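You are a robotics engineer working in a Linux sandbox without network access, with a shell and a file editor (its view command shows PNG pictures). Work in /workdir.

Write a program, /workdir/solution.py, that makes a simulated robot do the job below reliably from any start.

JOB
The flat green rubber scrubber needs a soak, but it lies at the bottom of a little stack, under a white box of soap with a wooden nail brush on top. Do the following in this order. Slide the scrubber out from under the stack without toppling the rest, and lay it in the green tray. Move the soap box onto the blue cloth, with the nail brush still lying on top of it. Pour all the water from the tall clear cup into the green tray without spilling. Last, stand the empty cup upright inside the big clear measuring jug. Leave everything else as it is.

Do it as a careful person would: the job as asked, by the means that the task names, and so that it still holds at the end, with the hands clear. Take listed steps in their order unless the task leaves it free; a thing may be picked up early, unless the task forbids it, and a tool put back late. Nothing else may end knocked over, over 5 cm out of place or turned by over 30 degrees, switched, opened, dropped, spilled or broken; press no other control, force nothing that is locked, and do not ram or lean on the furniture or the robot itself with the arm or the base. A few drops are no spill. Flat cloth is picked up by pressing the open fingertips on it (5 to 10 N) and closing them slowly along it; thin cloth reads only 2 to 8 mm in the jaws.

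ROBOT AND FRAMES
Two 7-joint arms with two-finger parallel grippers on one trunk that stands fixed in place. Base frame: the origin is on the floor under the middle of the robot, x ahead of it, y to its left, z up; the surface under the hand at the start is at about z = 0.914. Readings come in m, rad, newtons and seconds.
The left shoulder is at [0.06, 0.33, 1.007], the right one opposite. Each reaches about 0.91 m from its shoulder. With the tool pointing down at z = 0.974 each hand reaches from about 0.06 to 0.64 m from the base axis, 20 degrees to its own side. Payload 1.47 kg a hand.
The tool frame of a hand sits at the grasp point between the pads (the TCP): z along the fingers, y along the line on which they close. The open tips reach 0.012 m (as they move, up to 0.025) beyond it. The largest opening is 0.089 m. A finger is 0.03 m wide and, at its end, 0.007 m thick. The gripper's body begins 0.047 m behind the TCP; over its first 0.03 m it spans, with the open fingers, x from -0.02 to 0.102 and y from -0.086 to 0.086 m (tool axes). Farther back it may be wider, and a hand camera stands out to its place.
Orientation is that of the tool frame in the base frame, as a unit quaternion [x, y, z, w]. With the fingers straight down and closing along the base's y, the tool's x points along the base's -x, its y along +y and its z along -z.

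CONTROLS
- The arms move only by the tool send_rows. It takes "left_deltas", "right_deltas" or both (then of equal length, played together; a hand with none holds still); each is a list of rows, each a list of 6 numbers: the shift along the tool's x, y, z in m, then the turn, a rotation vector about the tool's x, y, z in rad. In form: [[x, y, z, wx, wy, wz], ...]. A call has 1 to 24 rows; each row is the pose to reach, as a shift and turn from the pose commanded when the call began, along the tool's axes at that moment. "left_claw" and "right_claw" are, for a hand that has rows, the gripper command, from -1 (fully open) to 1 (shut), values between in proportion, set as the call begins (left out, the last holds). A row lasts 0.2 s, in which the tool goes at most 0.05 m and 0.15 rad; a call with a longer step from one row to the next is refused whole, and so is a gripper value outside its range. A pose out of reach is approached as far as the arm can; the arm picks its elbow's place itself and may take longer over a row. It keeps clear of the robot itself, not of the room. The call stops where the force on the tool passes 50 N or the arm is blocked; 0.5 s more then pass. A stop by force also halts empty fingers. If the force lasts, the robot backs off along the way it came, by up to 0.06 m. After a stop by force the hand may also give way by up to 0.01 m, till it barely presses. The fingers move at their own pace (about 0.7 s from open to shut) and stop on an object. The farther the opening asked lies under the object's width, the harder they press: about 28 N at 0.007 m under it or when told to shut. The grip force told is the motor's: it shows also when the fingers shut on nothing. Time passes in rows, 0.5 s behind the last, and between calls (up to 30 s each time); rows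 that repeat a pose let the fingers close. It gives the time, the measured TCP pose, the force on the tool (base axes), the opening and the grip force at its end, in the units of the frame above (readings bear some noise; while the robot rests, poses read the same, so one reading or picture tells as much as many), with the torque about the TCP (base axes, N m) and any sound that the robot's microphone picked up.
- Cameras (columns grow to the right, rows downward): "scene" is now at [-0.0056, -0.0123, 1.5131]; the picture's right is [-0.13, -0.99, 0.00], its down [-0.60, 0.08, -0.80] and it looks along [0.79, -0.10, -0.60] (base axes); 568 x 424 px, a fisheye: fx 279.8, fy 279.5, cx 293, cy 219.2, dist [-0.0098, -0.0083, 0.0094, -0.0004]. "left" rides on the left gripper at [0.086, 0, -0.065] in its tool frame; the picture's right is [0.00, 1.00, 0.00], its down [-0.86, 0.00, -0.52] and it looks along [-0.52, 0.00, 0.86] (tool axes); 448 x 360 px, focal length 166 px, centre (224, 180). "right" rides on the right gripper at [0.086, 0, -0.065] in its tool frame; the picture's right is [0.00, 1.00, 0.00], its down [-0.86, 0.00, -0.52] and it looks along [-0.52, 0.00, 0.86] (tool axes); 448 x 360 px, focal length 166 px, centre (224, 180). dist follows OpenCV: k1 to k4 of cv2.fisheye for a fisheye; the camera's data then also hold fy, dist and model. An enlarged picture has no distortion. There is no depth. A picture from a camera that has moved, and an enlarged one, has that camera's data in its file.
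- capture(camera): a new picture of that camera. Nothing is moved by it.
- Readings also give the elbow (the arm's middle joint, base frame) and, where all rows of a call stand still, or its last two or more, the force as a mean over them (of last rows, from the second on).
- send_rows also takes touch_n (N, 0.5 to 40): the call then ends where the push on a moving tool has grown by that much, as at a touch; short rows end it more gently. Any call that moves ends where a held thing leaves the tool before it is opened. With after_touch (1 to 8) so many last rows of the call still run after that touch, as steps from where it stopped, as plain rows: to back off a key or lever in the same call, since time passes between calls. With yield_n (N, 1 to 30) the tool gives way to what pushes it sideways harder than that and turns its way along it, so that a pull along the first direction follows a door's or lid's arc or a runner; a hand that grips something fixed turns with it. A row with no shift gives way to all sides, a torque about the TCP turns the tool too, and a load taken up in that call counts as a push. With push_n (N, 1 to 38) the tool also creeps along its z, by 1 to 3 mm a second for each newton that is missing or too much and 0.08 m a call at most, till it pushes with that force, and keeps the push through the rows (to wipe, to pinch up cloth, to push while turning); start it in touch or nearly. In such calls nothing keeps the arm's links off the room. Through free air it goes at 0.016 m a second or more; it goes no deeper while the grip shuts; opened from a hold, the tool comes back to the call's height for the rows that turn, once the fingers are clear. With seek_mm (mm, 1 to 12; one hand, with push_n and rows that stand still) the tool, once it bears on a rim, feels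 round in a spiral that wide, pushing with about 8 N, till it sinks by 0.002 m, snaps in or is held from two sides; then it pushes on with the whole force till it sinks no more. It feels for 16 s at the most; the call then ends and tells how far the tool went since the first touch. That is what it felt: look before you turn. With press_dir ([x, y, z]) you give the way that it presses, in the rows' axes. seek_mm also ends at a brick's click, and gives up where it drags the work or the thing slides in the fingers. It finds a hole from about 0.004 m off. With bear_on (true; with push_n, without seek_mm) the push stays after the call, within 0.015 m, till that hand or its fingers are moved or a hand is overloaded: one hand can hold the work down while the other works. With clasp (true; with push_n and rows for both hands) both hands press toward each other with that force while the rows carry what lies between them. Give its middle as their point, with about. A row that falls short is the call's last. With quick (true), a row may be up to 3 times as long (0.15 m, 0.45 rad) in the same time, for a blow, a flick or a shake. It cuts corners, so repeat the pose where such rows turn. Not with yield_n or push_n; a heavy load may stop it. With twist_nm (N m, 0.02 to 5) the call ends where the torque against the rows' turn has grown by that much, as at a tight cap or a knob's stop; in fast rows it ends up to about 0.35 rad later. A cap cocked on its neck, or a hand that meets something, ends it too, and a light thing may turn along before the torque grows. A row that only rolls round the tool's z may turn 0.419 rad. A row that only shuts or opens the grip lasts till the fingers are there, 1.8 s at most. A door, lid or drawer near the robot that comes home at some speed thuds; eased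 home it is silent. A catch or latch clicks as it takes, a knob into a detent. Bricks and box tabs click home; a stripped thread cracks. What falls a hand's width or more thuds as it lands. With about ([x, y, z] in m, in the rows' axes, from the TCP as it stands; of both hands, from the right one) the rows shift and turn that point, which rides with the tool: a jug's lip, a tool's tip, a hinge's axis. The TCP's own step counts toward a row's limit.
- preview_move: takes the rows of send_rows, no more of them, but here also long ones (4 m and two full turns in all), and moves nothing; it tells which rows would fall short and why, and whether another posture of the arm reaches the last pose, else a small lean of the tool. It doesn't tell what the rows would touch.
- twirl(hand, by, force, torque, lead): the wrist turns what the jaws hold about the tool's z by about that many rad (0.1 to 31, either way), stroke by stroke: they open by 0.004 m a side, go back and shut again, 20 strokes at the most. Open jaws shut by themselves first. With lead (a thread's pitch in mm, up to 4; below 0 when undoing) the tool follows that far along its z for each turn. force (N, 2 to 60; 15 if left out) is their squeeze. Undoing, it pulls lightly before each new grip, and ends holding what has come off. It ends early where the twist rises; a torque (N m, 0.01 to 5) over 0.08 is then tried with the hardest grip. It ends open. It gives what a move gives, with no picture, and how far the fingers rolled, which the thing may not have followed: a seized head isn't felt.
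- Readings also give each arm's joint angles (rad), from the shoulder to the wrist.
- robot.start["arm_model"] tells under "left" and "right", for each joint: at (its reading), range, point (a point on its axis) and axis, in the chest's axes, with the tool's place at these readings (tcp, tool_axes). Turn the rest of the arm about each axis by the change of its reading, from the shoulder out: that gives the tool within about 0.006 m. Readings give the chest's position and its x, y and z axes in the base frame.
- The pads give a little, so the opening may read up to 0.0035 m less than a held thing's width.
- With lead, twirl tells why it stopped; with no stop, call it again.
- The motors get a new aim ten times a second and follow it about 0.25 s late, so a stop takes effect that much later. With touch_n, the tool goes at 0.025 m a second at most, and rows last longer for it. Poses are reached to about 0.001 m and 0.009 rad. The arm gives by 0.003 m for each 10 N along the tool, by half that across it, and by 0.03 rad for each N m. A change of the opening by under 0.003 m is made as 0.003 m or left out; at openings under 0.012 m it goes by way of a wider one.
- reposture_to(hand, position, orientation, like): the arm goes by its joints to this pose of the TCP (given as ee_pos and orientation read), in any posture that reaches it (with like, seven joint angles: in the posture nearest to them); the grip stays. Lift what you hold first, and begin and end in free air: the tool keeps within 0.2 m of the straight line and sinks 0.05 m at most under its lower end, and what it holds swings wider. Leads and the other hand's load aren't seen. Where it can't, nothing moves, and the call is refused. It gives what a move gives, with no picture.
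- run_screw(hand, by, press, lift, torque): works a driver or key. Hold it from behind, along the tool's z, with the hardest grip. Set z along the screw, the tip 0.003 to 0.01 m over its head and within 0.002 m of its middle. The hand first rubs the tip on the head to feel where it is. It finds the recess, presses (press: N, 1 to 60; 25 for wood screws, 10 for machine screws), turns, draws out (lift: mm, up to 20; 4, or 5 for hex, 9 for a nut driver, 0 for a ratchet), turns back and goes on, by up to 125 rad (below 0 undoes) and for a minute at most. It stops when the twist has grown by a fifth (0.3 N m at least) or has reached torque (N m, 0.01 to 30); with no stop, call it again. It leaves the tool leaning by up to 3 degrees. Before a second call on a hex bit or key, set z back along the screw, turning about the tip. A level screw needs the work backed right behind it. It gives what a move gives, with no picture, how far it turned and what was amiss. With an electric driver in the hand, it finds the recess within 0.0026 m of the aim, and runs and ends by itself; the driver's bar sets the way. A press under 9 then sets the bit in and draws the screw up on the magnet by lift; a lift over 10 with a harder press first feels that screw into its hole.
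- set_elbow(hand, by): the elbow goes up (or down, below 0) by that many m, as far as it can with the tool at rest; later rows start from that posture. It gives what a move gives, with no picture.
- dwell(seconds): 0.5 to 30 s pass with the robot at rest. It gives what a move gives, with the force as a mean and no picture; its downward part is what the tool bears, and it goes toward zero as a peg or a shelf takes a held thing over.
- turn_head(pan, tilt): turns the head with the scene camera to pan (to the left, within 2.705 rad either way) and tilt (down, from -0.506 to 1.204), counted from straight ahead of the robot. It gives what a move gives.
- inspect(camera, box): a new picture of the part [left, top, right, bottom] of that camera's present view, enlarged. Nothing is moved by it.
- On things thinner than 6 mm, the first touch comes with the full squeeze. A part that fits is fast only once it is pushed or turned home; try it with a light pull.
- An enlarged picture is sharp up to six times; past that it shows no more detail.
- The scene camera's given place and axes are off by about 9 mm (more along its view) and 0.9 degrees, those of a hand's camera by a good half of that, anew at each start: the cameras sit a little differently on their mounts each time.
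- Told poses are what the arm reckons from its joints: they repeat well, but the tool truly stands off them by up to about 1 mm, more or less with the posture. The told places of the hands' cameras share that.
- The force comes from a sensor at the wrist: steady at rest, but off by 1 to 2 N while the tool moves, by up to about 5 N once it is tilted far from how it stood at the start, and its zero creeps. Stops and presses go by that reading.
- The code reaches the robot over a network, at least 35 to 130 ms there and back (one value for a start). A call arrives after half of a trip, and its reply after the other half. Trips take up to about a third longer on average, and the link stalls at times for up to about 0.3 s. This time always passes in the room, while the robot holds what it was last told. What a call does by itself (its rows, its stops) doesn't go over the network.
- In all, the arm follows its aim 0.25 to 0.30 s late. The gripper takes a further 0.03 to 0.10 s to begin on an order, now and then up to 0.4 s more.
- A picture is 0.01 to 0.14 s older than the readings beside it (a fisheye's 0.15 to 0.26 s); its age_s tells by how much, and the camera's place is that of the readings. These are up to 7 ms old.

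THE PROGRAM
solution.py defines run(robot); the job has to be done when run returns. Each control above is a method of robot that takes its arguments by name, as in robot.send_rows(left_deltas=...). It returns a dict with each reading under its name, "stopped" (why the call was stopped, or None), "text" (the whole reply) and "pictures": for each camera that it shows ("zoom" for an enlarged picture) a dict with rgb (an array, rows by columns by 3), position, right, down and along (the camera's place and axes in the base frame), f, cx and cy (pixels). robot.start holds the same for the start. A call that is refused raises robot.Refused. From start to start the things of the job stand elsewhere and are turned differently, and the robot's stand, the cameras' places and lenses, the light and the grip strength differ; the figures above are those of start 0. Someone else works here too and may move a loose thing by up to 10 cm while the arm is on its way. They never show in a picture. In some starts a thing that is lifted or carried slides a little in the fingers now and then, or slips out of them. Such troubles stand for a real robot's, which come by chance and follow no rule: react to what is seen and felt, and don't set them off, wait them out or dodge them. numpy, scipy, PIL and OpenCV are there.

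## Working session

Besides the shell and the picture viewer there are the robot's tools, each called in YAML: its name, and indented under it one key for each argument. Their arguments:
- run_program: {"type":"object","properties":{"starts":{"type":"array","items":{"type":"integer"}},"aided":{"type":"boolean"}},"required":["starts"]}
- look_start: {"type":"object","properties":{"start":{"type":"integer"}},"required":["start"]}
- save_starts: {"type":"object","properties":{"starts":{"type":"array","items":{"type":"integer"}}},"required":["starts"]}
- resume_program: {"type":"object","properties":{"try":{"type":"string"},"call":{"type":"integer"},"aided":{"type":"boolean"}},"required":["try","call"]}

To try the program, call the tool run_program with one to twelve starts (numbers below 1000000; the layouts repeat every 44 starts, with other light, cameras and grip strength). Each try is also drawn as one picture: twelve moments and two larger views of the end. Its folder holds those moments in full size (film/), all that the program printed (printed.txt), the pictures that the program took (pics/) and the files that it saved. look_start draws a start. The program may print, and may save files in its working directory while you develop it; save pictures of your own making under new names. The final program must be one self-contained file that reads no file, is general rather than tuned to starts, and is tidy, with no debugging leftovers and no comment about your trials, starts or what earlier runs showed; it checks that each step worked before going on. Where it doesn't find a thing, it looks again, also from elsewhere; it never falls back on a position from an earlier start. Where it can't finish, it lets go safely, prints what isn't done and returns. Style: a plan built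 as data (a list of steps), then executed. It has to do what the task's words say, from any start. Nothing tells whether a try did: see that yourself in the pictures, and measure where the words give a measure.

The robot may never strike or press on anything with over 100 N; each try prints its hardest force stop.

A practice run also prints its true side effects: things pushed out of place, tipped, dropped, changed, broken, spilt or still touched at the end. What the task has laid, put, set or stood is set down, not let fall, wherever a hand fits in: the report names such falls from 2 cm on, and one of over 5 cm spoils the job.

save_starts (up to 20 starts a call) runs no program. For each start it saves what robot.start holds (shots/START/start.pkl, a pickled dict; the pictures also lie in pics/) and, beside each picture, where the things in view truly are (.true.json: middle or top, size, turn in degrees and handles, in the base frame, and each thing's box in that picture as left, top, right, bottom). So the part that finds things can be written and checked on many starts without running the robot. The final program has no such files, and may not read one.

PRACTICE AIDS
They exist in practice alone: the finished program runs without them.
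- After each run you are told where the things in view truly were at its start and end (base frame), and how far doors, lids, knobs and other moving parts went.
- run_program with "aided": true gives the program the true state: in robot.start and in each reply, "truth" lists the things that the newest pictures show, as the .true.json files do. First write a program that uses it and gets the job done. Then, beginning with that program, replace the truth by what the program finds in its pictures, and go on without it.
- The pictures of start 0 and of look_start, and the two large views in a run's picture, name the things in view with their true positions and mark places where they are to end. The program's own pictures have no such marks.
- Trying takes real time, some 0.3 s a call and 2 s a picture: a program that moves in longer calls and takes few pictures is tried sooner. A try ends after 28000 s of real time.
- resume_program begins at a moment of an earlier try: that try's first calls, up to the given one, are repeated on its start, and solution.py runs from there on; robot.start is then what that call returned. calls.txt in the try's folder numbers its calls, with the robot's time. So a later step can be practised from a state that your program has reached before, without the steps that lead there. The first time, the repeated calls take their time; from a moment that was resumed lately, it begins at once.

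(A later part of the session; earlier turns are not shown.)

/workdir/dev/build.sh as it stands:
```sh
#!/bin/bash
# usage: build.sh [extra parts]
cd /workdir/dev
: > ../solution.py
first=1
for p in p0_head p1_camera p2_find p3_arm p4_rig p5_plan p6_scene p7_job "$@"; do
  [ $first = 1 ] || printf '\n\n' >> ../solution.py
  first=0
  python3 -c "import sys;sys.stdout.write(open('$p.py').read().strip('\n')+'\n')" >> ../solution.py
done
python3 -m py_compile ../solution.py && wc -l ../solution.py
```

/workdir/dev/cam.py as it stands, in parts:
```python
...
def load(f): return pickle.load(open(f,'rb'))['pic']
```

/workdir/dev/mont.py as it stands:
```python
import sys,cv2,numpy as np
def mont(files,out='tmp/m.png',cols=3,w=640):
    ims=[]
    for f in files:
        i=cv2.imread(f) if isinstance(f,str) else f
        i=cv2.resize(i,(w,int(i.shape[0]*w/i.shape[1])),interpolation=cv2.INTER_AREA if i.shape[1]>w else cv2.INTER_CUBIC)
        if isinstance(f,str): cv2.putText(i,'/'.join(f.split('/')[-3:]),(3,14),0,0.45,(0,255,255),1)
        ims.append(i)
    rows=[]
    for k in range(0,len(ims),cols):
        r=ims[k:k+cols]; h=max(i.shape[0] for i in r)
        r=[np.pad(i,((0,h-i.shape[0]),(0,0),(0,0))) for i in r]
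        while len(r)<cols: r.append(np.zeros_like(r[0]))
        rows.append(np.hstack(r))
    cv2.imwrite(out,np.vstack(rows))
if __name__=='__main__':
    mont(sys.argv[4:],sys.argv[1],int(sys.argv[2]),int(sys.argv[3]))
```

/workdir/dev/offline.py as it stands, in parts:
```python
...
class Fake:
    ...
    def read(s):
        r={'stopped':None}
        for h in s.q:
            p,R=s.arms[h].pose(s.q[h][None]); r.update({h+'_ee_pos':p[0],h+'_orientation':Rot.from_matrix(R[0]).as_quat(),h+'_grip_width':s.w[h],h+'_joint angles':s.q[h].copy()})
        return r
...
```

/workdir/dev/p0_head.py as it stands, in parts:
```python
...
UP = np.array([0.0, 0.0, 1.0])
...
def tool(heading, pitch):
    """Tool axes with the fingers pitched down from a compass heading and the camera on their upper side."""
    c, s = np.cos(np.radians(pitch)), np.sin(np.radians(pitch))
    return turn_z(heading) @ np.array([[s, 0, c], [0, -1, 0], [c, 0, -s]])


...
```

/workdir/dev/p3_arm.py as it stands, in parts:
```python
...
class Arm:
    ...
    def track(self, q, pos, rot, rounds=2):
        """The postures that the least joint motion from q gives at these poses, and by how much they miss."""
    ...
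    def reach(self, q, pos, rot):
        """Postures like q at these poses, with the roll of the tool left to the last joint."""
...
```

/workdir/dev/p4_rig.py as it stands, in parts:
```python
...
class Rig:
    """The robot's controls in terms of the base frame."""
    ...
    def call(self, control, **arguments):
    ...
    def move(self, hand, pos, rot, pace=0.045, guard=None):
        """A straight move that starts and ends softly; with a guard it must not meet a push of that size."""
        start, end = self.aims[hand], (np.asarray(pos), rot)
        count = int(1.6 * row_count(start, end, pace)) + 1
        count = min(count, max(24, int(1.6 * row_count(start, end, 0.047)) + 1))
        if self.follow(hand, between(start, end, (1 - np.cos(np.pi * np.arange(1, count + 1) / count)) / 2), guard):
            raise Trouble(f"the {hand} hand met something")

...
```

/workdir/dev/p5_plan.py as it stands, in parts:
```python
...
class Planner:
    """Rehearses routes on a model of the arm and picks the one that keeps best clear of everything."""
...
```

```bash
cd /workdir; cat > dev/lg.sh <<'E'
#!/bin/bash
# lg.sh run pattern-from [lines]
sed -n "/$2/,\$p" /workdir/runs/$1/log.txt | grep -v -E "find .* v\[[0-9]+, [0-9]+, [0-9]+, [0-9]+\] ok" | sed -E 's/ q=\[[^]]*, [^]]*, [^]]*\]//; s/ qend.*//; s/send_rows //; s/([0-9]\.[0-9]{4})[0-9]+/\1/g; s/stopped in row/STOP/; s/the force on the tool changed.*/touch/' | cut -c1-170 | head -${3:-60}
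E
chmod +x dev/lg.sh; dev/lg.sh 011_start0 "STEP lay" 95 | grep -v "withdraw\|reposture"; echo; dev/lg.sh 011_start14 "STEP move" 36
```

```text
== STEP lay the scrubber in the tray
  plan right pick [[-1, 90.0], [2.3697]] c=0.07 169/210 1.0s {}
  find scrubber v[29, 30] ok [0.411, -0.145, 1.276] q=[np.float32(0.95)] err [0.4, 1.6] 0.3 1.0s
85 t=153.7 right 10r at [0.4022, -0.1516, 1.017] F[0.2, 0.1, 0.2] w=0.0887 
  find scrubber v[31, 32] ok [0.411, -0.146, 1.236] q=[np.float32(0.97)] err [0.4, 1.4] 0.2 1.1s
89 t=161.4 right 23r at [0.4021, -0.152, 0.9367] F[0.2, 0.0, 0.2] w=0.0887 
90 t=162.7 right 1r at [0.4022, -0.1521, 0.9375] F[0.2, 0.6, 2.7] w=0.0604 
  plan right lay_scrubber [2.3697] c=0.06 7/7 0.1s {}
92 t=166.3 right 9r at [0.4021, -0.1523, 1.0171] F[0.0, 0.1, -0.7] w=0.0604 
93 t=171.2 right 21r at [0.4428, 0.0864, 1.0171] F[0.0, 0.1, -0.3] w=0.0604 
  find tray v[33, 34] ok [0.452, 0.093, 78.645] q=[np.float32(0.97)] err [0.1, 0.7] -0.4 1.0s
97 t=174.6 right 2r at [0.4428, 0.0862, 1.0172] F[0.2, 0.0, -0.5] w=0.0604 
98 t=178.3 right 15r at [0.4433, 0.086, 0.9658] F[-0.1, 0.1, -0.1] w=0.0604 
99 t=182.6 right 22r at [0.4428, 0.0862, 0.9417] F[0.3, 0.3, 0.2] w=0.0604 STOP 18 (right hand): touch
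100 t=183.6 right 1r at [0.4428, 0.0862, 0.9417] F[0.1, 0.1, 0.1] w=0.0764 
102 t=187.4 right 10r at [0.443, 0.0861, 1.0223] F[0.3, 0.1, 0.5] w=0.0764 
103 t=189.8 right 9r at [0.3879, 0.0276, 1.1743] F[0.2, 0.0, 0.1] w=0.0764 
104 t=190.8 right 1r at [0.3879, 0.0277, 1.1742] F[0.2, 0.3, -0.1] w=0.0883 
== STEP move the soap box with the brush onto the cloth
  plan left pick [[-1, 43], [3.9827, 0.0]] c=0.50 284/1170 7.4s {'box': 0.011, 'clutter': 0.011}
  find box v[39, 40] ok [0.533, -0.155, -12.674] q=[np.float32(0.81)] err [1.3, 0.5] -0.7 1.0s
116 t=217.0 left 10r at [0.5536, -0.0658, 0.9966] F[-0.5, -1.0, -0.9] w=0.0883 
  find box v[41, 42] ok [0.533, -0.155, -14.316] q=[np.float32(0.85)] err [0.8, 0.2] -2.3 1.0s
120 t=224.7 left 23r at [0.5406, -0.1225, 0.9418] F[-0.2, -0.7, -1.1] w=0.0883 
121 t=225.9 left 1r at [0.5405, -0.1226, 0.9422] F[-0.2, -1.0, -0.7] w=0.0612 
  plan left move_box [3.9827, 0.0] c=0.11 19/39 0.3s {}
123 t=229.3 left 7r at [0.5411, -0.123, 1.0222] F[-0.7, -1.3, -3.0] w=0.0612 
124 t=234.8 left 24r at [0.7315, 0.1108, 1.0218] F[-0.7, -1.1, -2.9] w=0.0612 
  find cloth v[43, 44] ok [0.734, 0.077, -2.76] q=[np.float32(0.95)] err [2.9, -1.1] 0.0 0.7s
128 t=237.9 left 2r at [0.7313, 0.1106, 1.0217] F[-0.8, -0.9, -2.9] w=0.0612 
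129 t=241.6 left 15r at [0.7317, 0.1094, 0.9717] F[-0.7, -0.8, -3.2] w=0.0612 
130 t=246.3 left 22r at [0.7322, 0.1097, 0.9469] F[-0.7, -0.3, -0.6] w=0.0612 STOP 21 (left hand): touch
131 t=247.3 left 1r at [0.7321, 0.1098, 0.9469] F[-0.6, -0.6, -1.6] w=0.0775 
133 t=251.2 left 10r at [0.7273, 0.1689, 1.0013] F[-1.2, -0.9, -1.4] w=0.0775 
134 t=253.6 left 9r at [0.65, 0.1867, 1.1739] F[-0.5, -1.1, -1.3] w=0.0775 
135 t=254.6 left 1r at [0.65, 0.1867, 1.1737] F[-0.3, -1.0, -1.5] w=0.0883 
== STEP pour the water into the tray
  plan left pick [[-40.0, 20], [0.0, 1]] c=0.56 444/1980 16.4s {'cup': 0.012}
  find cup v[49, 50] ok [0.512, 0.435, 0.0] q=[np.float64(0.71)] err [0.6, 0.2] 0.0 1.0s
147 t=287.7 left 9r at [0.4484, 0.489, 1.0293] F[-1.2, -0.7, -2.4] w=0.0883 
  find cup v[51, 52] ok [0.512, 0.436, 0.0] q=[np.float64(0.67)] err [0.6, 0.6] 0.0 0.9s
151 t=295.2 left 23r at [0.5058, 0.4404, 1.0019] F[-1.4, -0.9, -2.1] w=0.0883 
152 t=296.5 left 1r at [0.5057, 0.4404, 1.002] F[-1.5, -1.1, -1.9] w=0.0663 
  plan left pour [0.0, 1] c=0.12 11/18 0.4s {}
154 t=300.4 left 9r at [0.5054, 0.4412, 1.0819] F[-1.1, -1.2, -4.1] w=0.0663 
155 t=305.8 left 24r at [0.4756, 0.1324, 1.0715] F[-0.7, -1.0, -3.4] w=0.0659 
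  find tray v[53, 54] ok [0.453, 0.093, 78.748] q=[np.float32(0.95)] err [0.7, 0.9] -0.3 1.3s
159 t=309.9 dwell left 0r at [0.4755, 0.1325, 1.0717] F[-0.8, -1.1, -3.6] w=0.0659 
160 t=315.4 left 24r at [0.5075, 0.1412, 1.0455] F[-1.0, -1.1, -4.0] w=0.0659 
161 t=320.2 left 21r at [0.4923, 0.1165, 1.0508] F[-1.0, -1.2, -2.3] w=0.0659 
162 t=324.8 dwell left 0r at [0.4923, 0.1164, 1.0508] F[-0.9, -1.3, -2.2] w=0.0659 
163 t=329.2 left 19r at [0.4754, 0.1315, 1.0721] F[-0.8, -1.2, -2.9] w=0.0652 
165 t=331.9 dwell left 0r at [0.4754, 0.1317, 1.072] F[-0.9, -1.2, -2.8] w=0.0652 
  plan left put_aside [0, -20.0342] c=0.16 27/55 0.3s {}
166 t=333.3 left 2r at [0.4757, 0.1315, 1.0818] F[-1.0, -1.0, -2.5] w=0.0652 
167 t=338.1 left 21r at [0.4586, -0.1136, 1.0816] F[-0.7, -1.4, -2.6] w=0.0652 
168 t=339.1 left 2r at [0.4584, -0.1136, 1.0817] F[-0.9, -1.5, -2.6] w=0.0652 
169 t=343.2 left 17r at [0.4582, -0.1136, 1.0266] F[-0.8, -1.0, -2.7] w=0.0652 
170 t=348.2 left 22r at [0.4584, -0.1135, 0.9947] F[-1.3, -1.2, -2.6] w=0.0652 
  !! TROUBLE there is nothing under the cup
  plan left put_aside [0, -20.0342] c=0.16 24/55 0.3s {}
171 t=350.9 left 9r at [0.4582, -0.1134, 1.082] F[-0.7, -1.1, -2.6] w=0.0652 
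172 t=351.9 left 2r at [0.4582, -0.1134, 1.0819] F[-0.7, -1.2, -2.8] w=0.0652 
173 t=353.0 left 2r at [0.4582, -0.1134, 1.0819] F[-0.6, -1.1, -2.8] w=0.0652 
174 t=357.0 left 17r at [0.4584, -0.1135, 1.0268] F[-0.5, -1.6, -2.4] w=0.0652 
175 t=362.1 left 22r at [0.458, -0.1138, 0.9953] F[-0.8, -1.2, -2.2] w=0.0652 
  !! TROUBLE there is nothing under the cup
  find scrubber v[55, 56, 57, 58] NOT FOUND [0.74, -0.686, -162.367] q=[np.float32(0.0), np.float32(0.1)] err [289.0, -779.3] -164.4 2.8s
  find tray v[55, 56, 57, 58] NOT FOUND [0.458, 0.08, 86.968] q=[np.float32(0.32), np.float32(0.31)] err [5.9, -12.0] 8.0 2.1s
  find cup v[55, 56, 57, 58] NOT FOUND [0.716, 0.727, 0.0] q=[np.float64(0.38), np.float64(0.4)] err [253.0, 848.8] 0.0 1.6s
== STEP stand the cup in the jug
  ~~ truth scrubber [0.451, 0.093, 0.925, 2.0, 0.0] -> [0.452, 0.103, 0.925, 3.0, 0.0]
  ~~ truth tray [0.452, 0.092, 0.934, 259.0, 0.0] -> [0.453, 0.103, 0.934, 260.0, 0.0]
181 t=378.0 left 23r at [0.4979, 0.4228, 1.171] F[0.1, 0.2, -0.9] w=0.0652 
184 t=381.8 left 10r at [0.4483, 0.3004, 1.2205] F[-0.1, 0.2, -1.4] w=0.0652 
187 t=385.7 left 10r at [0.498, 0.1465, 1.1713] F[-0.3, 0.1, -1.4] w=0.0652 
190 t=389.9 left 12r at [0.4499, 0.4403, 1.2203] F[0.0, 0.2, -1.0] w=0.0652 
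191 t=392.6 right 10r at [0.4984, -0.4228, 1.1709] F[-1.1, 0.8, 0.1] w=0.0883 
194 t=396.5 right 10r at [0.4478, -0.2995, 1.2208] F[-1.2, 0.8, 0.1] w=0.0883 
197 t=400.3 right 10r at [0.4968, -0.1466, 1.1709] F[-0.7, 0.6, -0.2] w=0.0883 
200 t=404.6 right 12r at [0.45, -0.4395, 1.22] F[-1.2, 1.1, -0.4] w=0.0883 
  find cup v[59, 60, 61, 62, 63, 64, 65, 66, 67, 68] NOT FOUND [0.694, -0.438, 0.0] q=[np.float64(0.21), np.float64(0.46)] err [239.6, -878.0] 0.0 5.9s
  !! TROUBLE the cup is not to be seen
  plan left put_aside [0, 87.6059] c=0.49 24/55 0.3s {'range': 0.157}
206 t=417.4 left 20r at [0.3917, 0.4395, 1.0817] F[-0.2, -0.5, -2.1] w=0.0652 
207 t=422.0 left 20r at [0.4173, 0.3943, 1.0819] F[-0.3, -0.8, -1.1] w=0.0652 
208 t=423.1 left 2r at [0.4172, 0.3943, 1.0818] F[-0.4, -0.9, -1.1] w=0.0652 
209 t=425.6 left 17r at [0.4169, 0.3944, 1.0446] F[0.2, -1.1, -1.0] w=0.0543 STOP 11 (left hand): the held thing left the tool; the commanded pose is now the measured one

== STEP move the soap box with the brush onto the cloth
  plan left pick [[-1, 50], [29.5258, 0.0]] c=0.60 265/1170 12.0s {'box': 0.006}
112 t=215.4 reposture_to left 0r at [0.5976, -0.0257, 1.1742] F[0.2, 0.3, -0.5] w=0.0888 
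  find box v[39, 40] ok [0.585, -0.107, -14.562] q=[np.float32(0.78)] err [0.5, -1.0] -0.6 0.9s
116 t=220.3 left 10r at [0.6054, -0.0268, 1.0035] F[0.4, 0.0, -1.0] w=0.0888 
  find box v[41, 42] ok [0.584, -0.107, -14.562] q=[np.float32(0.8)] err [0.1, -1.0] -0.6 1.1s
120 t=228.2 left 23r at [0.5922, -0.077, 0.9422] F[0.3, -0.3, -0.9] w=0.0888 
121 t=229.4 left 1r at [0.5917, -0.0768, 0.943] F[-0.5, 0.0, 1.1] w=0.0612 
  plan left move_box [29.5258, 0.0] c=0.13 18/39 0.3s {}
123 t=232.8 left 7r at [0.5918, -0.0774, 1.0223] F[0.7, -0.2, -2.0] w=0.0612 
  ~~ truth cloth [0.781, 0.128, 0.917, 90.0, 0.0] -> [0.812, 0.178, 0.922, 90.0, 0.0]
124 t=238.2 left 24r at [0.7644, 0.1533, 1.0222] F[-0.1, -0.3, -1.5] w=0.0612 
  find cloth v[43, 44] NOT FOUND [0.793, 0.152, -1.982] q=[np.float32(0.42), np.float32(0.42)] err [-19.2, -26.1] 0.0 1.4s
  !! TROUBLE the cloth is no longer to be seen
  plan left put_aside [0, 29.5258] c=0.09 47/55 0.3s {}
128 t=242.3 left 2r at [0.7643, 0.1532, 1.0223] F[-0.2, -0.3, -1.6] w=0.0612 
  ~~ truth cloth [0.812, 0.178, 0.922, 90.0, 0.0] -> [0.806, 0.19, 0.922, 90.0, 0.0]
129 t=247.5 left 23r at [0.5433, 0.3069, 1.0224] F[0.4, -0.6, -1.5] w=0.0612 
130 t=248.5 left 2r at [0.5435, 0.3067, 1.0224] F[0.3, -0.6, -1.6] w=0.0612 
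131 t=250.0 left 17r at [0.5431, 0.3069, 1.0223] F[0.6, -0.4, -0.4] w=0.0612 STOP 4 (left hand): touch
  !! TROUBLE the left hand met something
  find box v[45, 46, 47, 48] NOT FOUND [0.372, -0.113, -103.182] q=[np.float32(0.06), np.float32(0.36)] err [-118.3, 11.8] 0.8 2.8s
  find cloth v[45, 46, 47, 48] NOT FOUND [0.847, 0.201, -44.078] q=[np.float32(0.4), np.float32(0.41)] err [40.8, 11.2] 0.0 1.7s
  find cup v[45, 46, 47, 48] NOT FOUND [0.274, 0.366, 0.0] q=[np.float64(0.2), np.float64(0.39)] err [-306.0, -225.4] 0.0 1.8s
137 t=265.5 left 23r at [0.504, 0.4072, 1.1504] F[-1.1, 0.7, 0.7] w=0.0488 STOP 18 (left hand): the held thing left the tool; the commanded pose is now the measured one h
  !! TROUBLE STOP 18 (left hand): the held thing left the tool; the commanded pose is now the measured one
138 t=266.9 left 4r at [0.4972, 0.4224, 1.1707] F[-1.5, 0.9, 0.6] w=0.0488 
141 t=270.8 left 10r at [0.448, 0.3001, 1.2205] F[-0.8, 0.6, 0.2] w=0.0488 
144 t=274.7 left 10r at [0.4976, 0.1466, 1.1708] F[-0.3, 0.3, -0.1] w=0.0488 
147 t=278.9 left 12r at [0.4495, 0.4402, 1.2201] F[-0.9, 0.5, 0.8] w=0.0488 
148 t=282.3 right 10r at [0.4981, -0.423, 1.1707] F[-1.3, 0.2, 0.0] w=0.0883 
151 t=286.2 right 10r at [0.4478, -0.2993, 1.2203] F[-0.8, 0.1, 0.1] w=0.0883 
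154 t=290.0 right 10r at [0.4989, -0.1471, 1.1698] F[-0.4, -0.1, 0.3] w=0.0883 
157 t=294.3 right 12r at [0.4499, -0.4398, 1.2196] F[-0.8, 0.2, 0.1] w=0.0883 
  find box v[49, 50, 51, 52, 53, 54, 55, 56, 57, 58] NOT FOUND [0.496, 0.233, 77.433] q=[np.float32(0.07), np.float32(0.12)] err [5.9, 358.1] 1.4 5.0s
  !! TROUBLE the box is not to be seen
```

View /workdir/runs/011_start14/film.png

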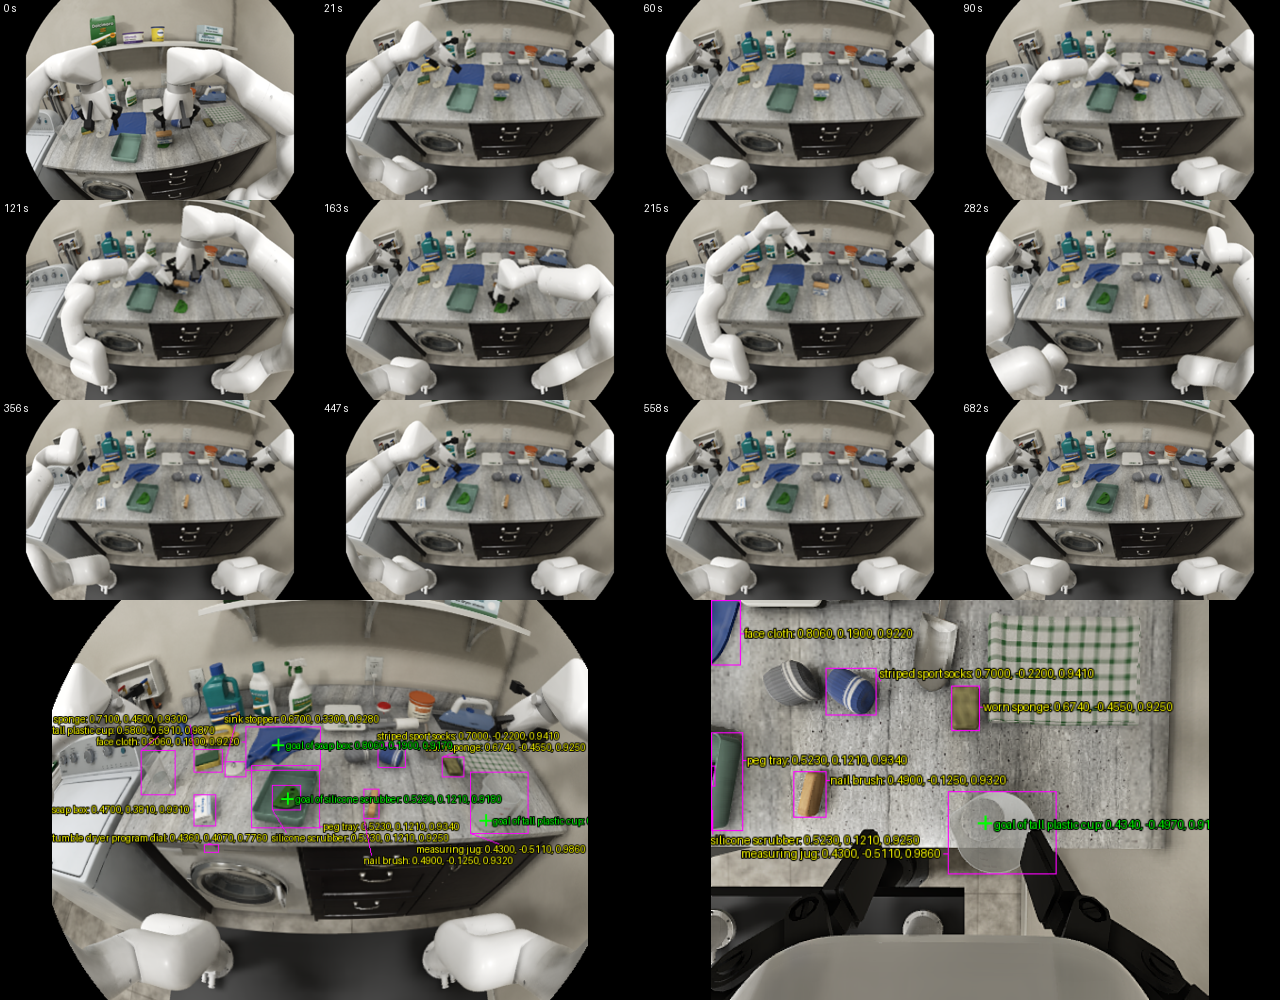

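```bash
cd /workdir; cat > dev/vv.py <<'E'
"""vv.py out cols width run:n ..."""
import sys,pickle,cv2,numpy as np
out,cols,w=sys.argv[1],int(sys.argv[2]),int(sys.argv[3]); ims=[]
for a in sys.argv[4:]:
    run,ns=a.split(':')
    for n in ns.split(','):
        d=pickle.load(open(f'/workdir/runs/{run}/v{int(n):03}.pkl','rb')); im=cv2.imdecode(d['pic']['rgb'],1); fr=cv2.imdecode(d['free'],0)
        cv2.drawContours(im,cv2.findContours((fr<128).astype(np.uint8),cv2.RETR_LIST,cv2.CHAIN_APPROX_NONE)[0],-1,(0,0,255),1)
        h=int(w*0.85); s=min(w/im.shape[1],h/im.shape[0]); im=cv2.resize(im,None,fx=s,fy=s,interpolation=cv2.INTER_AREA); c=np.zeros((h,w,3),np.uint8); c[:im.shape[0],:im.shape[1]]=im[:h,:w]
        cv2.putText(c,f'{run[4:]} v{n}',(3,14),0,0.5,(0,255,255),1); ims.append(c)
while len(ims)%cols: ims.append(np.zeros_like(ims[0]))
cv2.imwrite(out,np.vstack([np.hstack(ims[i:i+cols]) for i in range(0,len(ims),cols)]))
E
python3 dev/vv.py tmp/m.png 4 380 011_start14:41,43,44,46 011_start0:53,54,43,44; grep -n "^12[0-9]\|^13[0-7]" runs/011_start14/calls.txt | head -20; sed -n '/^123 /,/^137 /p' runs/011_start14/log.txt | grep -E "^1(24|37) " | cut -c1-400
```

```text
120:120 228.2 s send_rows
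121:121 229.4 s send_rows
122:122 230.5 s dwell
123:123 232.8 s send_rows
124:124 238.2 s send_rows
125:125 239.3 s dwell
126:126 239.3 s inspect
127:127 239.5 s inspect
128:128 242.3 s send_rows
129:129 247.5 s send_rows
130:130 248.5 s send_rows
131:131 250.0 s send_rows
132:132 251.1 s dwell
133:133 251.2 s inspect
134:134 251.3 s inspect
135:135 251.5 s inspect
136:136 251.7 s inspect
137:137 265.5 s send_rows
124 t=238.2 send_rows left 24r at [0.7644, 0.1533, 1.0222] F[-0.1, -0.3, -1.5] w=0.0612 q=[-0.25, 0.65, 0.54, 1.29, 0.3, 0.86, -1.08] 
137 t=265.5 send_rows left 23r at [0.504, 0.4072, 1.1504] F[-1.1, 0.7, 0.7] w=0.0488 q=[-1.21, -0.76, 0.76, 2.14, 0.58, 1.06, -0.15] stopped in row 18 (left hand): the held thing left the tool; the commanded pose is now the measured one heard: thud
```

View /workdir/tmp/m.png

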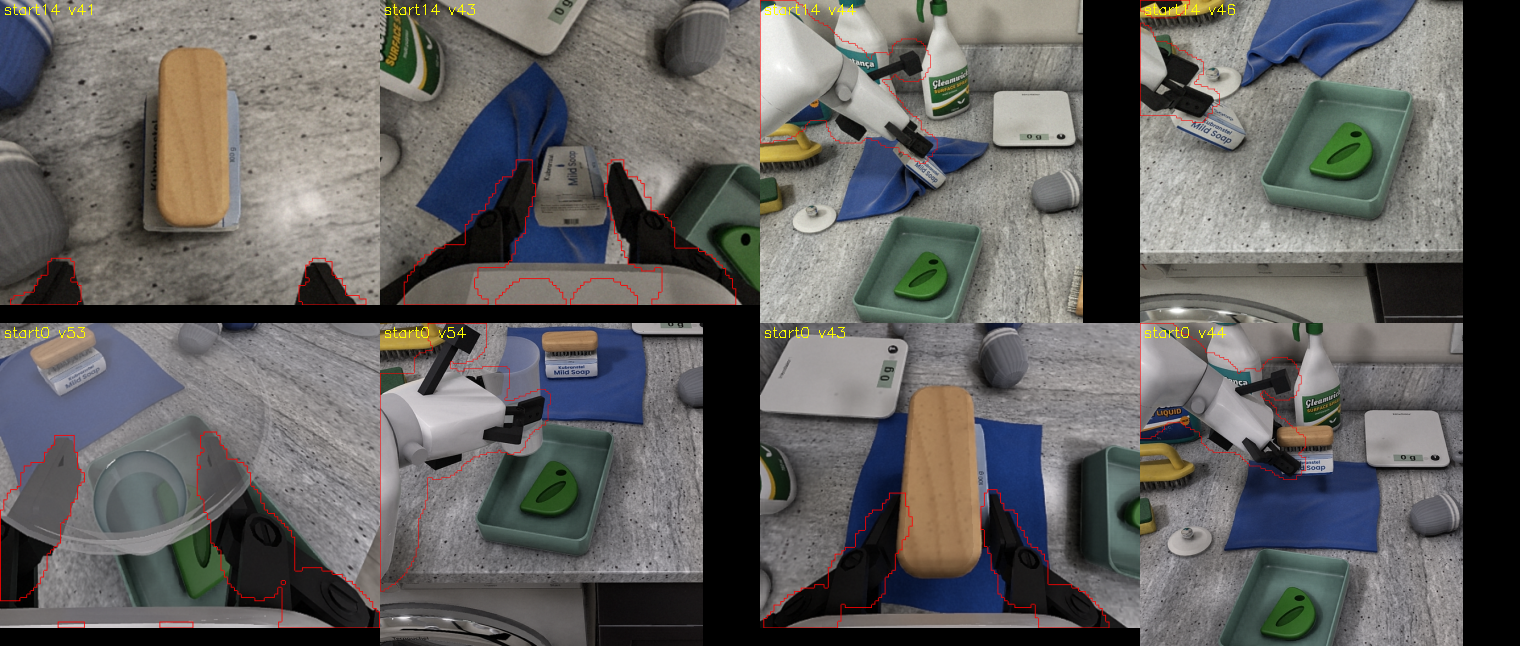

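```bash
cd /workdir; cat > dev/e1.py <<'E'
def run(robot):
    rig=Rig(robot) if 'arm_model' in robot.start else None
    print(robot.start['left_grip_force'], robot.start['left_grip_width'])
    pos,rot=rig.aims['left']; f=open('e.txt','w')
    def show(tag):
        r=rig.call('capture',camera='left'); T={t['name']:t for t in r['truth']}; R=rig.readings
        print(tag,R['time'],R['left_ee_pos'],R['left_force'],R['left_ft_torque'],R['left_grip_force'],R['left_grip_width'],[(T[n]['centre'],T[n]['tilt']) for n in('soap box','nail brush') if n in T],file=f)
    for dz in (0.005,0.01,0.02,0.03,0.04,0.05,0.06,0.07,0.08,0.08,0.08):
        rig.move('left',pos+UP*dz,rot,0.02); show(dz)
E
dev/build.sh e1
```

```text
1402 ../solution.py
```

resume_program:
  try: "011_start14"
  call: 122
  aided: true

```text
start 14: the program ran to its end; ended at 243 s after 22 calls; force stops 0; side effects: nail brush tipped; laundry soap tipped; nail brush was pushed out of place; laundry soap is still touched; picture: runs/012_start14/film.png
truly, at the start (base frame, m): silicone scrubber middle [0.55, -0.099, 0.921], turned -90.0 degrees; peg tray top [0.523, 0.121, 0.918], turned -11.0 degrees; soap box middle [0.559, -0.105, 0.944], turned -90.0 degrees; face cloth middle [0.781, 0.128, 0.917], its own corners [[0.646, 0.266, 0.918], [0.643, 0.004, 0.917], [0.908, -0.004, 0.916], [0.912, 0.259, 0.919]], 100% lying open; tall plastic cup middle [0.58, 0.591, 0.987], turned 74.0 degrees; peg tray middle [0.523, 0.121, 0.934], turned -11.0 degrees; jug top [0.434, -0.497, 0.918], turned -106.0 degrees; nail brush middle [0.559, -0.105, 0.978], turned -90.0 degrees; striped sport socks middle [0.71, -0.1, 0.941]; striped sport socks middle [0.7, -0.22, 0.941]; measuring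 jug middle [0.43, -0.511, 0.986], turned -106.0 degrees
truly, at the end (base frame, m): silicone scrubber middle [0.523, 0.121, 0.925], turned -90.0 degrees; peg tray top [0.523, 0.121, 0.918], turned -11.0 degrees; soap box middle [0.59, -0.086, 0.969], turned -107.0 degrees; face cloth middle [0.781, 0.128, 0.917], its own corners [[0.646, 0.266, 0.918], [0.643, 0.004, 0.917], [0.908, -0.004, 0.916], [0.912, 0.259, 0.919]], 100% lying open; peg tray middle [0.523, 0.121, 0.934], turned -11.0 degrees; jug top [0.434, -0.497, 0.918], turned -106.0 degrees; striped sport socks middle [0.71, -0.1, 0.941]; nail brush middle [0.634, -0.187, 0.932], turned 141.0 degrees; striped sport socks middle [0.709, -0.226, 0.941]; measuring jug middle [0.43, -0.511, 0.986], turned -106.0 degrees; top drawer middle [0.594, -0.17, 0.769], slid to 0.0 (shut 0.0, open 0.42); worn sponge middle [0.674, -0.455, 0.925]; powder scoop middle [0.82, -0.4, 0.935], turned -10.0 degrees; kitchen scale middle [0.99, -0.07, 0.923], turned -90.0 degrees; lint roller middle [0.915, -0.27, 0.94], turned -80.0 degrees; sink stopper middle [0.67, 0.33, 0.928], turned -90.0 degrees
truly, parts that move: tumble dryer program dial turns from 0 (shut) to 315 (open) degrees: 0 at the start, 0 to 0 on the way, 0 at the end; tumble dryer water tank slides from 0 (shut) to 200 (open) mm: 0 at the start, 0 to 0 on the way, 0 at the end; top drawer slides from 0 (shut) to 420 (open) mm: 0 at the start, 0 to 0 on the way, 0 at the end
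28.0 0.0612
```

```bash
cd /workdir; cat runs/012_start14/e.txt; python3 dev/mont.py tmp/m.png 6 260 runs/012_start14/pics/*left.png
```

```text
0.005 231.6 [0.5916, -0.077, 0.947] [0.5, -0.5, -2.4] [0.03, 0.09, -0.06] 28.1 0.0612 [([0.585, -0.107, 0.935], 0), ([0.584, -0.107, 0.969], 0)]
0.01 233.0 [0.5918, -0.0771, 0.9525] [0.9, -0.3, -2.5] [0.0, 0.13, -0.1] 28.0 0.0612 [([0.585, -0.107, 0.94], 0), ([0.584, -0.107, 0.974], 0)]
0.02 234.1 [0.5922, -0.077, 0.9627] [0.8, -0.5, -2.5] [0.03, 0.11, -0.09] 27.7 0.0612 [([0.585, -0.107, 0.95], 0), ([0.585, -0.107, 0.984], 0)]
0.03 235.4 [0.5924, -0.0772, 0.9724] [0.7, -0.2, -2.7] [-0.03, 0.12, -0.08] 28.3 0.0612 [([0.585, -0.107, 0.96], 0), ([0.585, -0.107, 0.994], 0)]
0.04 236.5 [0.5923, -0.0774, 0.9829] [0.6, -0.3, -2.6] [-0.01, 0.1, -0.06] 27.8 0.0612 [([0.585, -0.107, 0.971], 0), ([0.584, -0.107, 1.005], 0)]
0.05 237.7 [0.5922, -0.0772, 0.9922] [0.6, -0.6, -1.9] [0.08, 0.08, -0.07] 27.9 0.0612 [([0.585, -0.107, 0.98], 0), ([0.585, -0.107, 1.014], 0)]
0.06 238.8 [0.5924, -0.0774, 1.0021] [0.3, -0.4, -2.5] [0.02, 0.06, -0.03] 28.0 0.0612 [([0.585, -0.107, 0.99], 0), ([0.585, -0.107, 1.024], 0)]
0.07 239.9 [0.5927, -0.077, 1.0139] [0.4, 0.4, 0.3] [-0.05, 0.1, -0.04] 24.2 0.0616 [([0.59, -0.086, 0.961], 52), ([0.633, -0.196, 0.938], 112)]
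0.08 241.0 [0.592, -0.0769, 1.0221] [0.5, -0.2, -1.9] [-0.06, 0.09, -0.05] 28.0 0.0612 [([0.59, -0.086, 0.969], 52), ([0.634, -0.187, 0.932], 90)]
0.08 242.2 [0.5922, -0.0768, 1.0223] [0.7, -0.2, -2.1] [-0.06, 0.11, -0.07] 27.8 0.0612 [([0.59, -0.086, 0.969], 52), ([0.634, -0.187, 0.932], 90)]
0.08 243.3 [0.5922, -0.0768, 1.0223] [0.6, -0.2, -2.1] [-0.06, 0.11, -0.06] 27.8 0.0612 [([0.59, -0.086, 0.969], 52), ([0.634, -0.187, 0.932], 90)]
```

View /workdir/tmp/m.png

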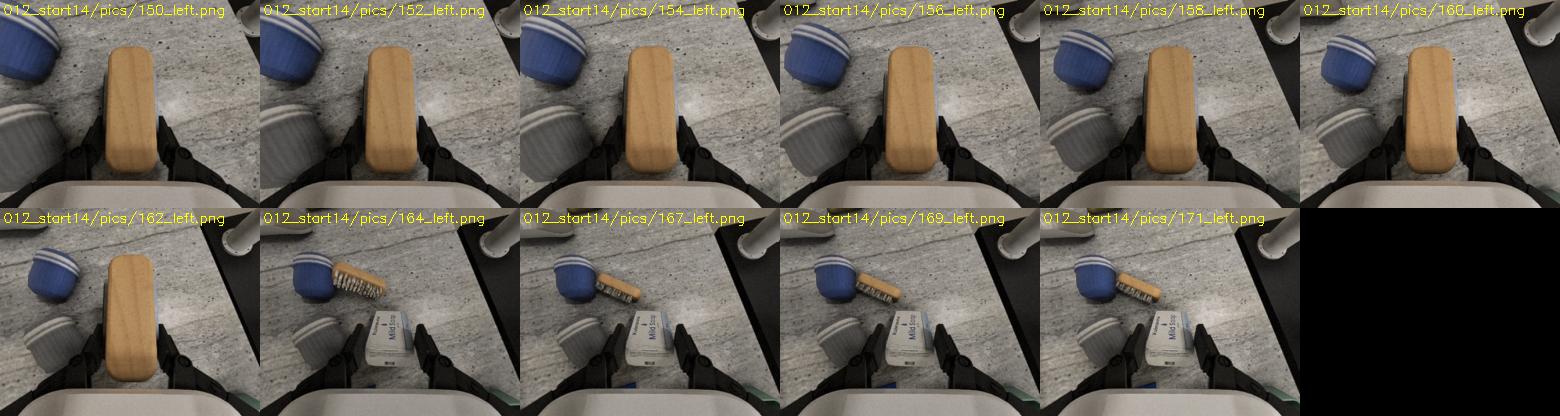

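```bash
cd /workdir; dev/lg.sh 011_start3 "STEP pour" 95 | grep -v "withdraw\|reposture" | sed 's/np.float[0-9]*//'; grep "find cup" runs/011_start3/log.txt | tail -4 | sed 's/np.float[0-9]*//'
cat > dev/t7.py <<'E'
exec(open('/workdir/dev/offline.py').read().split("if __name__")[0])
st=pickle.load(open('/workdir/shots/0/start.pkl','rb')); rig=Rig(Fake(st)); pl=Planner(rig); arm=rig.arms['left']
for pitch in (90,83,76,70):
  for z in (0.95,1.025):
    out=[]
    for y in (0.03,0.08,0.13):
        best=0
        for head in (-80,-60,-40,-20):
            xs=np.arange(0.55,0.85,0.005); q=arm.reach(np.tile(rig.homes['left'],(len(xs),1)),np.array([[x,y,z] for x in xs]),np.tile(tool(head,pitch),(len(xs),1,1)))
            q,miss=arm.track(q,np.array([[x,y,z] for x in xs]),np.tile(tool(head,pitch),(len(xs),1,1)),3); ok=(miss<0.001)&(q[:,3]>0.62)
            best=max(best,xs[ok].max())
        out.append(round(best,3))
    print(pitch,z,out)
E
python3 dev/t7.py
```

```text
== STEP pour the water into the tray
  plan left pick [[-80.0, 14], [0.0, -1]] c=0.60 175/1980 8.3s {'cup': 0.015}
  find cup v[49, 50] ok [0.361, 0.154, 0.0] q=[(0.78)] err [1.2, 0.0] 0.0 1.0s
147 t=282.4 left 10r at [0.3465, 0.2378, 1.0196] F[-0.2, -0.7, 0.3] w=0.0883 
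  find cup v[51, 52] ok [0.362, 0.154, 0.0] q=[(0.69)] err [1.6, -0.4] 0.0 1.0s
151 t=290.1 left 23r at [0.3604, 0.1611, 1.0011] F[0.1, -0.4, 0.2] w=0.0883 
152 t=291.4 left 1r at [0.3603, 0.1612, 1.0012] F[-0.4, -0.6, 0.9] w=0.068 
  plan left pour [0.0, -1] c=0.10 5/18 0.3s {}
154 t=294.8 left 7r at [0.3605, 0.1618, 1.0812] F[-0.1, -0.5, -2.0] w=0.068 
155 t=297.8 left 12r at [0.4588, 0.0835, 1.0706] F[0.0, -0.2, -1.8] w=0.068 
  find tray v[53, 54] ok [0.505, 0.083, -3.481] q=[(0.91)] err [0.2, -0.9] -0.5 1.0s
159 t=301.8 dwell left 0r at [0.4588, 0.0835, 1.0704] F[-0.3, -0.3, -1.9] w=0.068 
160 t=307.2 left 24r at [0.435, 0.0649, 1.0445] F[0.0, -0.5, -1.4] w=0.068 
161 t=312.1 left 21r at [0.4664, 0.0688, 1.0539] F[-0.1, -0.7, -0.6] w=0.068 
162 t=316.6 dwell left 0r at [0.4662, 0.0687, 1.0539] F[-0.1, -0.7, -0.5] w=0.068 
163 t=321.1 left 19r at [0.4606, 0.0828, 1.0709] F[-0.1, -0.5, -0.3] w=0.068 
165 t=323.7 dwell left 0r at [0.4604, 0.0827, 1.0709] F[-0.1, -0.5, -0.4] w=0.068 
  plan left put_aside [0, -59.9758] c=0.23 24/55 0.2s {'tray': 0.015}
166 t=325.0 left 2r at [0.4605, 0.0826, 1.0808] F[-0.3, -0.5, -0.2] w=0.068 
167 t=330.4 left 24r at [0.4762, -0.1147, 1.0805] F[0.0, -0.5, -0.4] w=0.068 
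168 t=331.5 left 2r at [0.4761, -0.1147, 1.0806] F[0.0, -0.6, -0.3] w=0.068 
169 t=335.5 left 17r at [0.4763, -0.115, 1.0255] F[0.0, -1.1, -0.1] w=0.068 
170 t=339.9 left 22r at [0.4763, -0.1148, 1.0021] F[0.1, -1.2, 0.6] w=0.068 STOP 19 (left hand): touch
171 t=340.9 left 1r at [0.4763, -0.1148, 1.0021] F[0.1, -0.9, 0.1] w=0.0836 
173 t=344.1 left 7r at [0.5132, -0.084, 1.014] F[0.1, -1.1, 0.0] w=0.0836 
174 t=346.6 left 9r at [0.4537, -0.0293, 1.174] F[0.3, -0.8, 0.1] w=0.0836 
175 t=347.6 left 1r at [0.4537, -0.0293, 1.1739] F[0.3, -0.9, 0.1] w=0.0883 
== STEP stand the cup in the jug
  plan right pick [[0.0, 85], [-59.8174]] c=0.10 639/700 4.9s {}
  find cup v[59, 60] ok [0.471, -0.119, -59.817] q=[(0.79)] err [0.8, -0.9] 0.0 0.9s
187 t=369.6 right 4r at [0.4643, -0.1186, 1.1351] F[0.1, 0.8, 0.4] w=0.0883 
  find cup v[61, 62] ok [0.471, -0.119, -59.817] q=[(0.78)] err [0.8, -0.5] 0.0 1.0s
191 t=377.4 right 23r at [0.4708, -0.1183, 1.0551] F[0.3, 0.9, 0.5] w=0.0883 
192 t=378.6 right 1r at [0.4708, -0.1183, 1.0554] F[0.1, 1.1, 1.1] w=0.0728 
  plan right stand_cup [-59.8174] c=0.08 7/7 0.2s {}
194 t=383.5 right 15r at [0.4706, -0.1185, 1.2252] F[-0.2, 0.7, -0.1] w=0.0728 
195 t=388.3 right 21r at [0.5104, -0.3736, 1.2248] F[0.1, 0.5, -0.3] w=0.0728 
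  find jug v[63, 64] ok [0.507, -0.372, 0.0] q=[(0.94)] err [-0.8, 0.4] 0.0 0.8s
199 t=391.4 right 2r at [0.5078, -0.3715, 1.2257] F[0.0, 0.7, -0.3] w=0.0728 
200 t=398.6 right 24r at [0.5074, -0.3711, 1.0844] F[0.2, 0.6, -0.4] w=0.0728 
201 t=402.9 right 22r at [0.508, -0.3717, 1.0593] F[0.0, 0.4, 0.4] w=0.0728 STOP 19 (right hand): touch
202 t=404.0 right 1r at [0.5079, -0.3717, 1.0593] F[-0.2, 0.3, 0.2] w=0.0804 
204 t=407.7 right 10r at [0.5002, -0.3713, 1.1388] F[0.0, 0.5, -0.3] w=0.0804 
205 t=408.8 right 2r at [0.5001, -0.3714, 1.174] F[-0.3, 0.5, -0.2] w=0.0804 
206 t=409.8 right 1r at [0.5004, -0.3714, 1.1742] F[-0.4, 0.3, 0.2] w=0.0883 
  find cup v[65, 66, 67, 68] NOT FOUND [0.698, 0.709, 0.0] q=[(0.34), np.float64(0.26)] err [191.4, 1080.8] 0.0 2.0s
  find cup v[55, 56, 57, 58] ok [0.471, -0.119, -59.817] q=[(0.83)] err [1.2, -0.5] 0.0 0.9s
  find cup v[59, 60] ok [0.471, -0.119, -59.817] q=[(0.79)] err [0.8, -0.9] 0.0 0.9s
  find cup v[61, 62] ok [0.471, -0.119, -59.817] q=[(0.78)] err [0.8, -0.5] 0.0 1.0s
  find cup v[65, 66, 67, 68] NOT FOUND [0.698, 0.709, 0.0] q=[(0.34), np.float64(0.26)] err [191.4, 1080.8] 0.0 2.0s
90 0.95 [np.float64(0.68), np.float64(0.705), np.float64(0.72)]
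90 1.025 [np.float64(0.65), np.float64(0.675), np.float64(0.69)]
83 0.95 [np.float64(0.72), np.float64(0.74), np.float64(0.755)]
83 1.025 [np.float64(0.69), np.float64(0.71), np.float64(0.725)]
76 0.95 [np.float64(0.755), np.float64(0.77), np.float64(0.79)]
76 1.025 [np.float64(0.725), np.float64(0.745), np.float64(0.76)]
70 0.95 [np.float64(0.78), np.float64(0.8), np.float64(0.815)]
70 1.025 [np.float64(0.755), np.float64(0.775), np.float64(0.79)]
```

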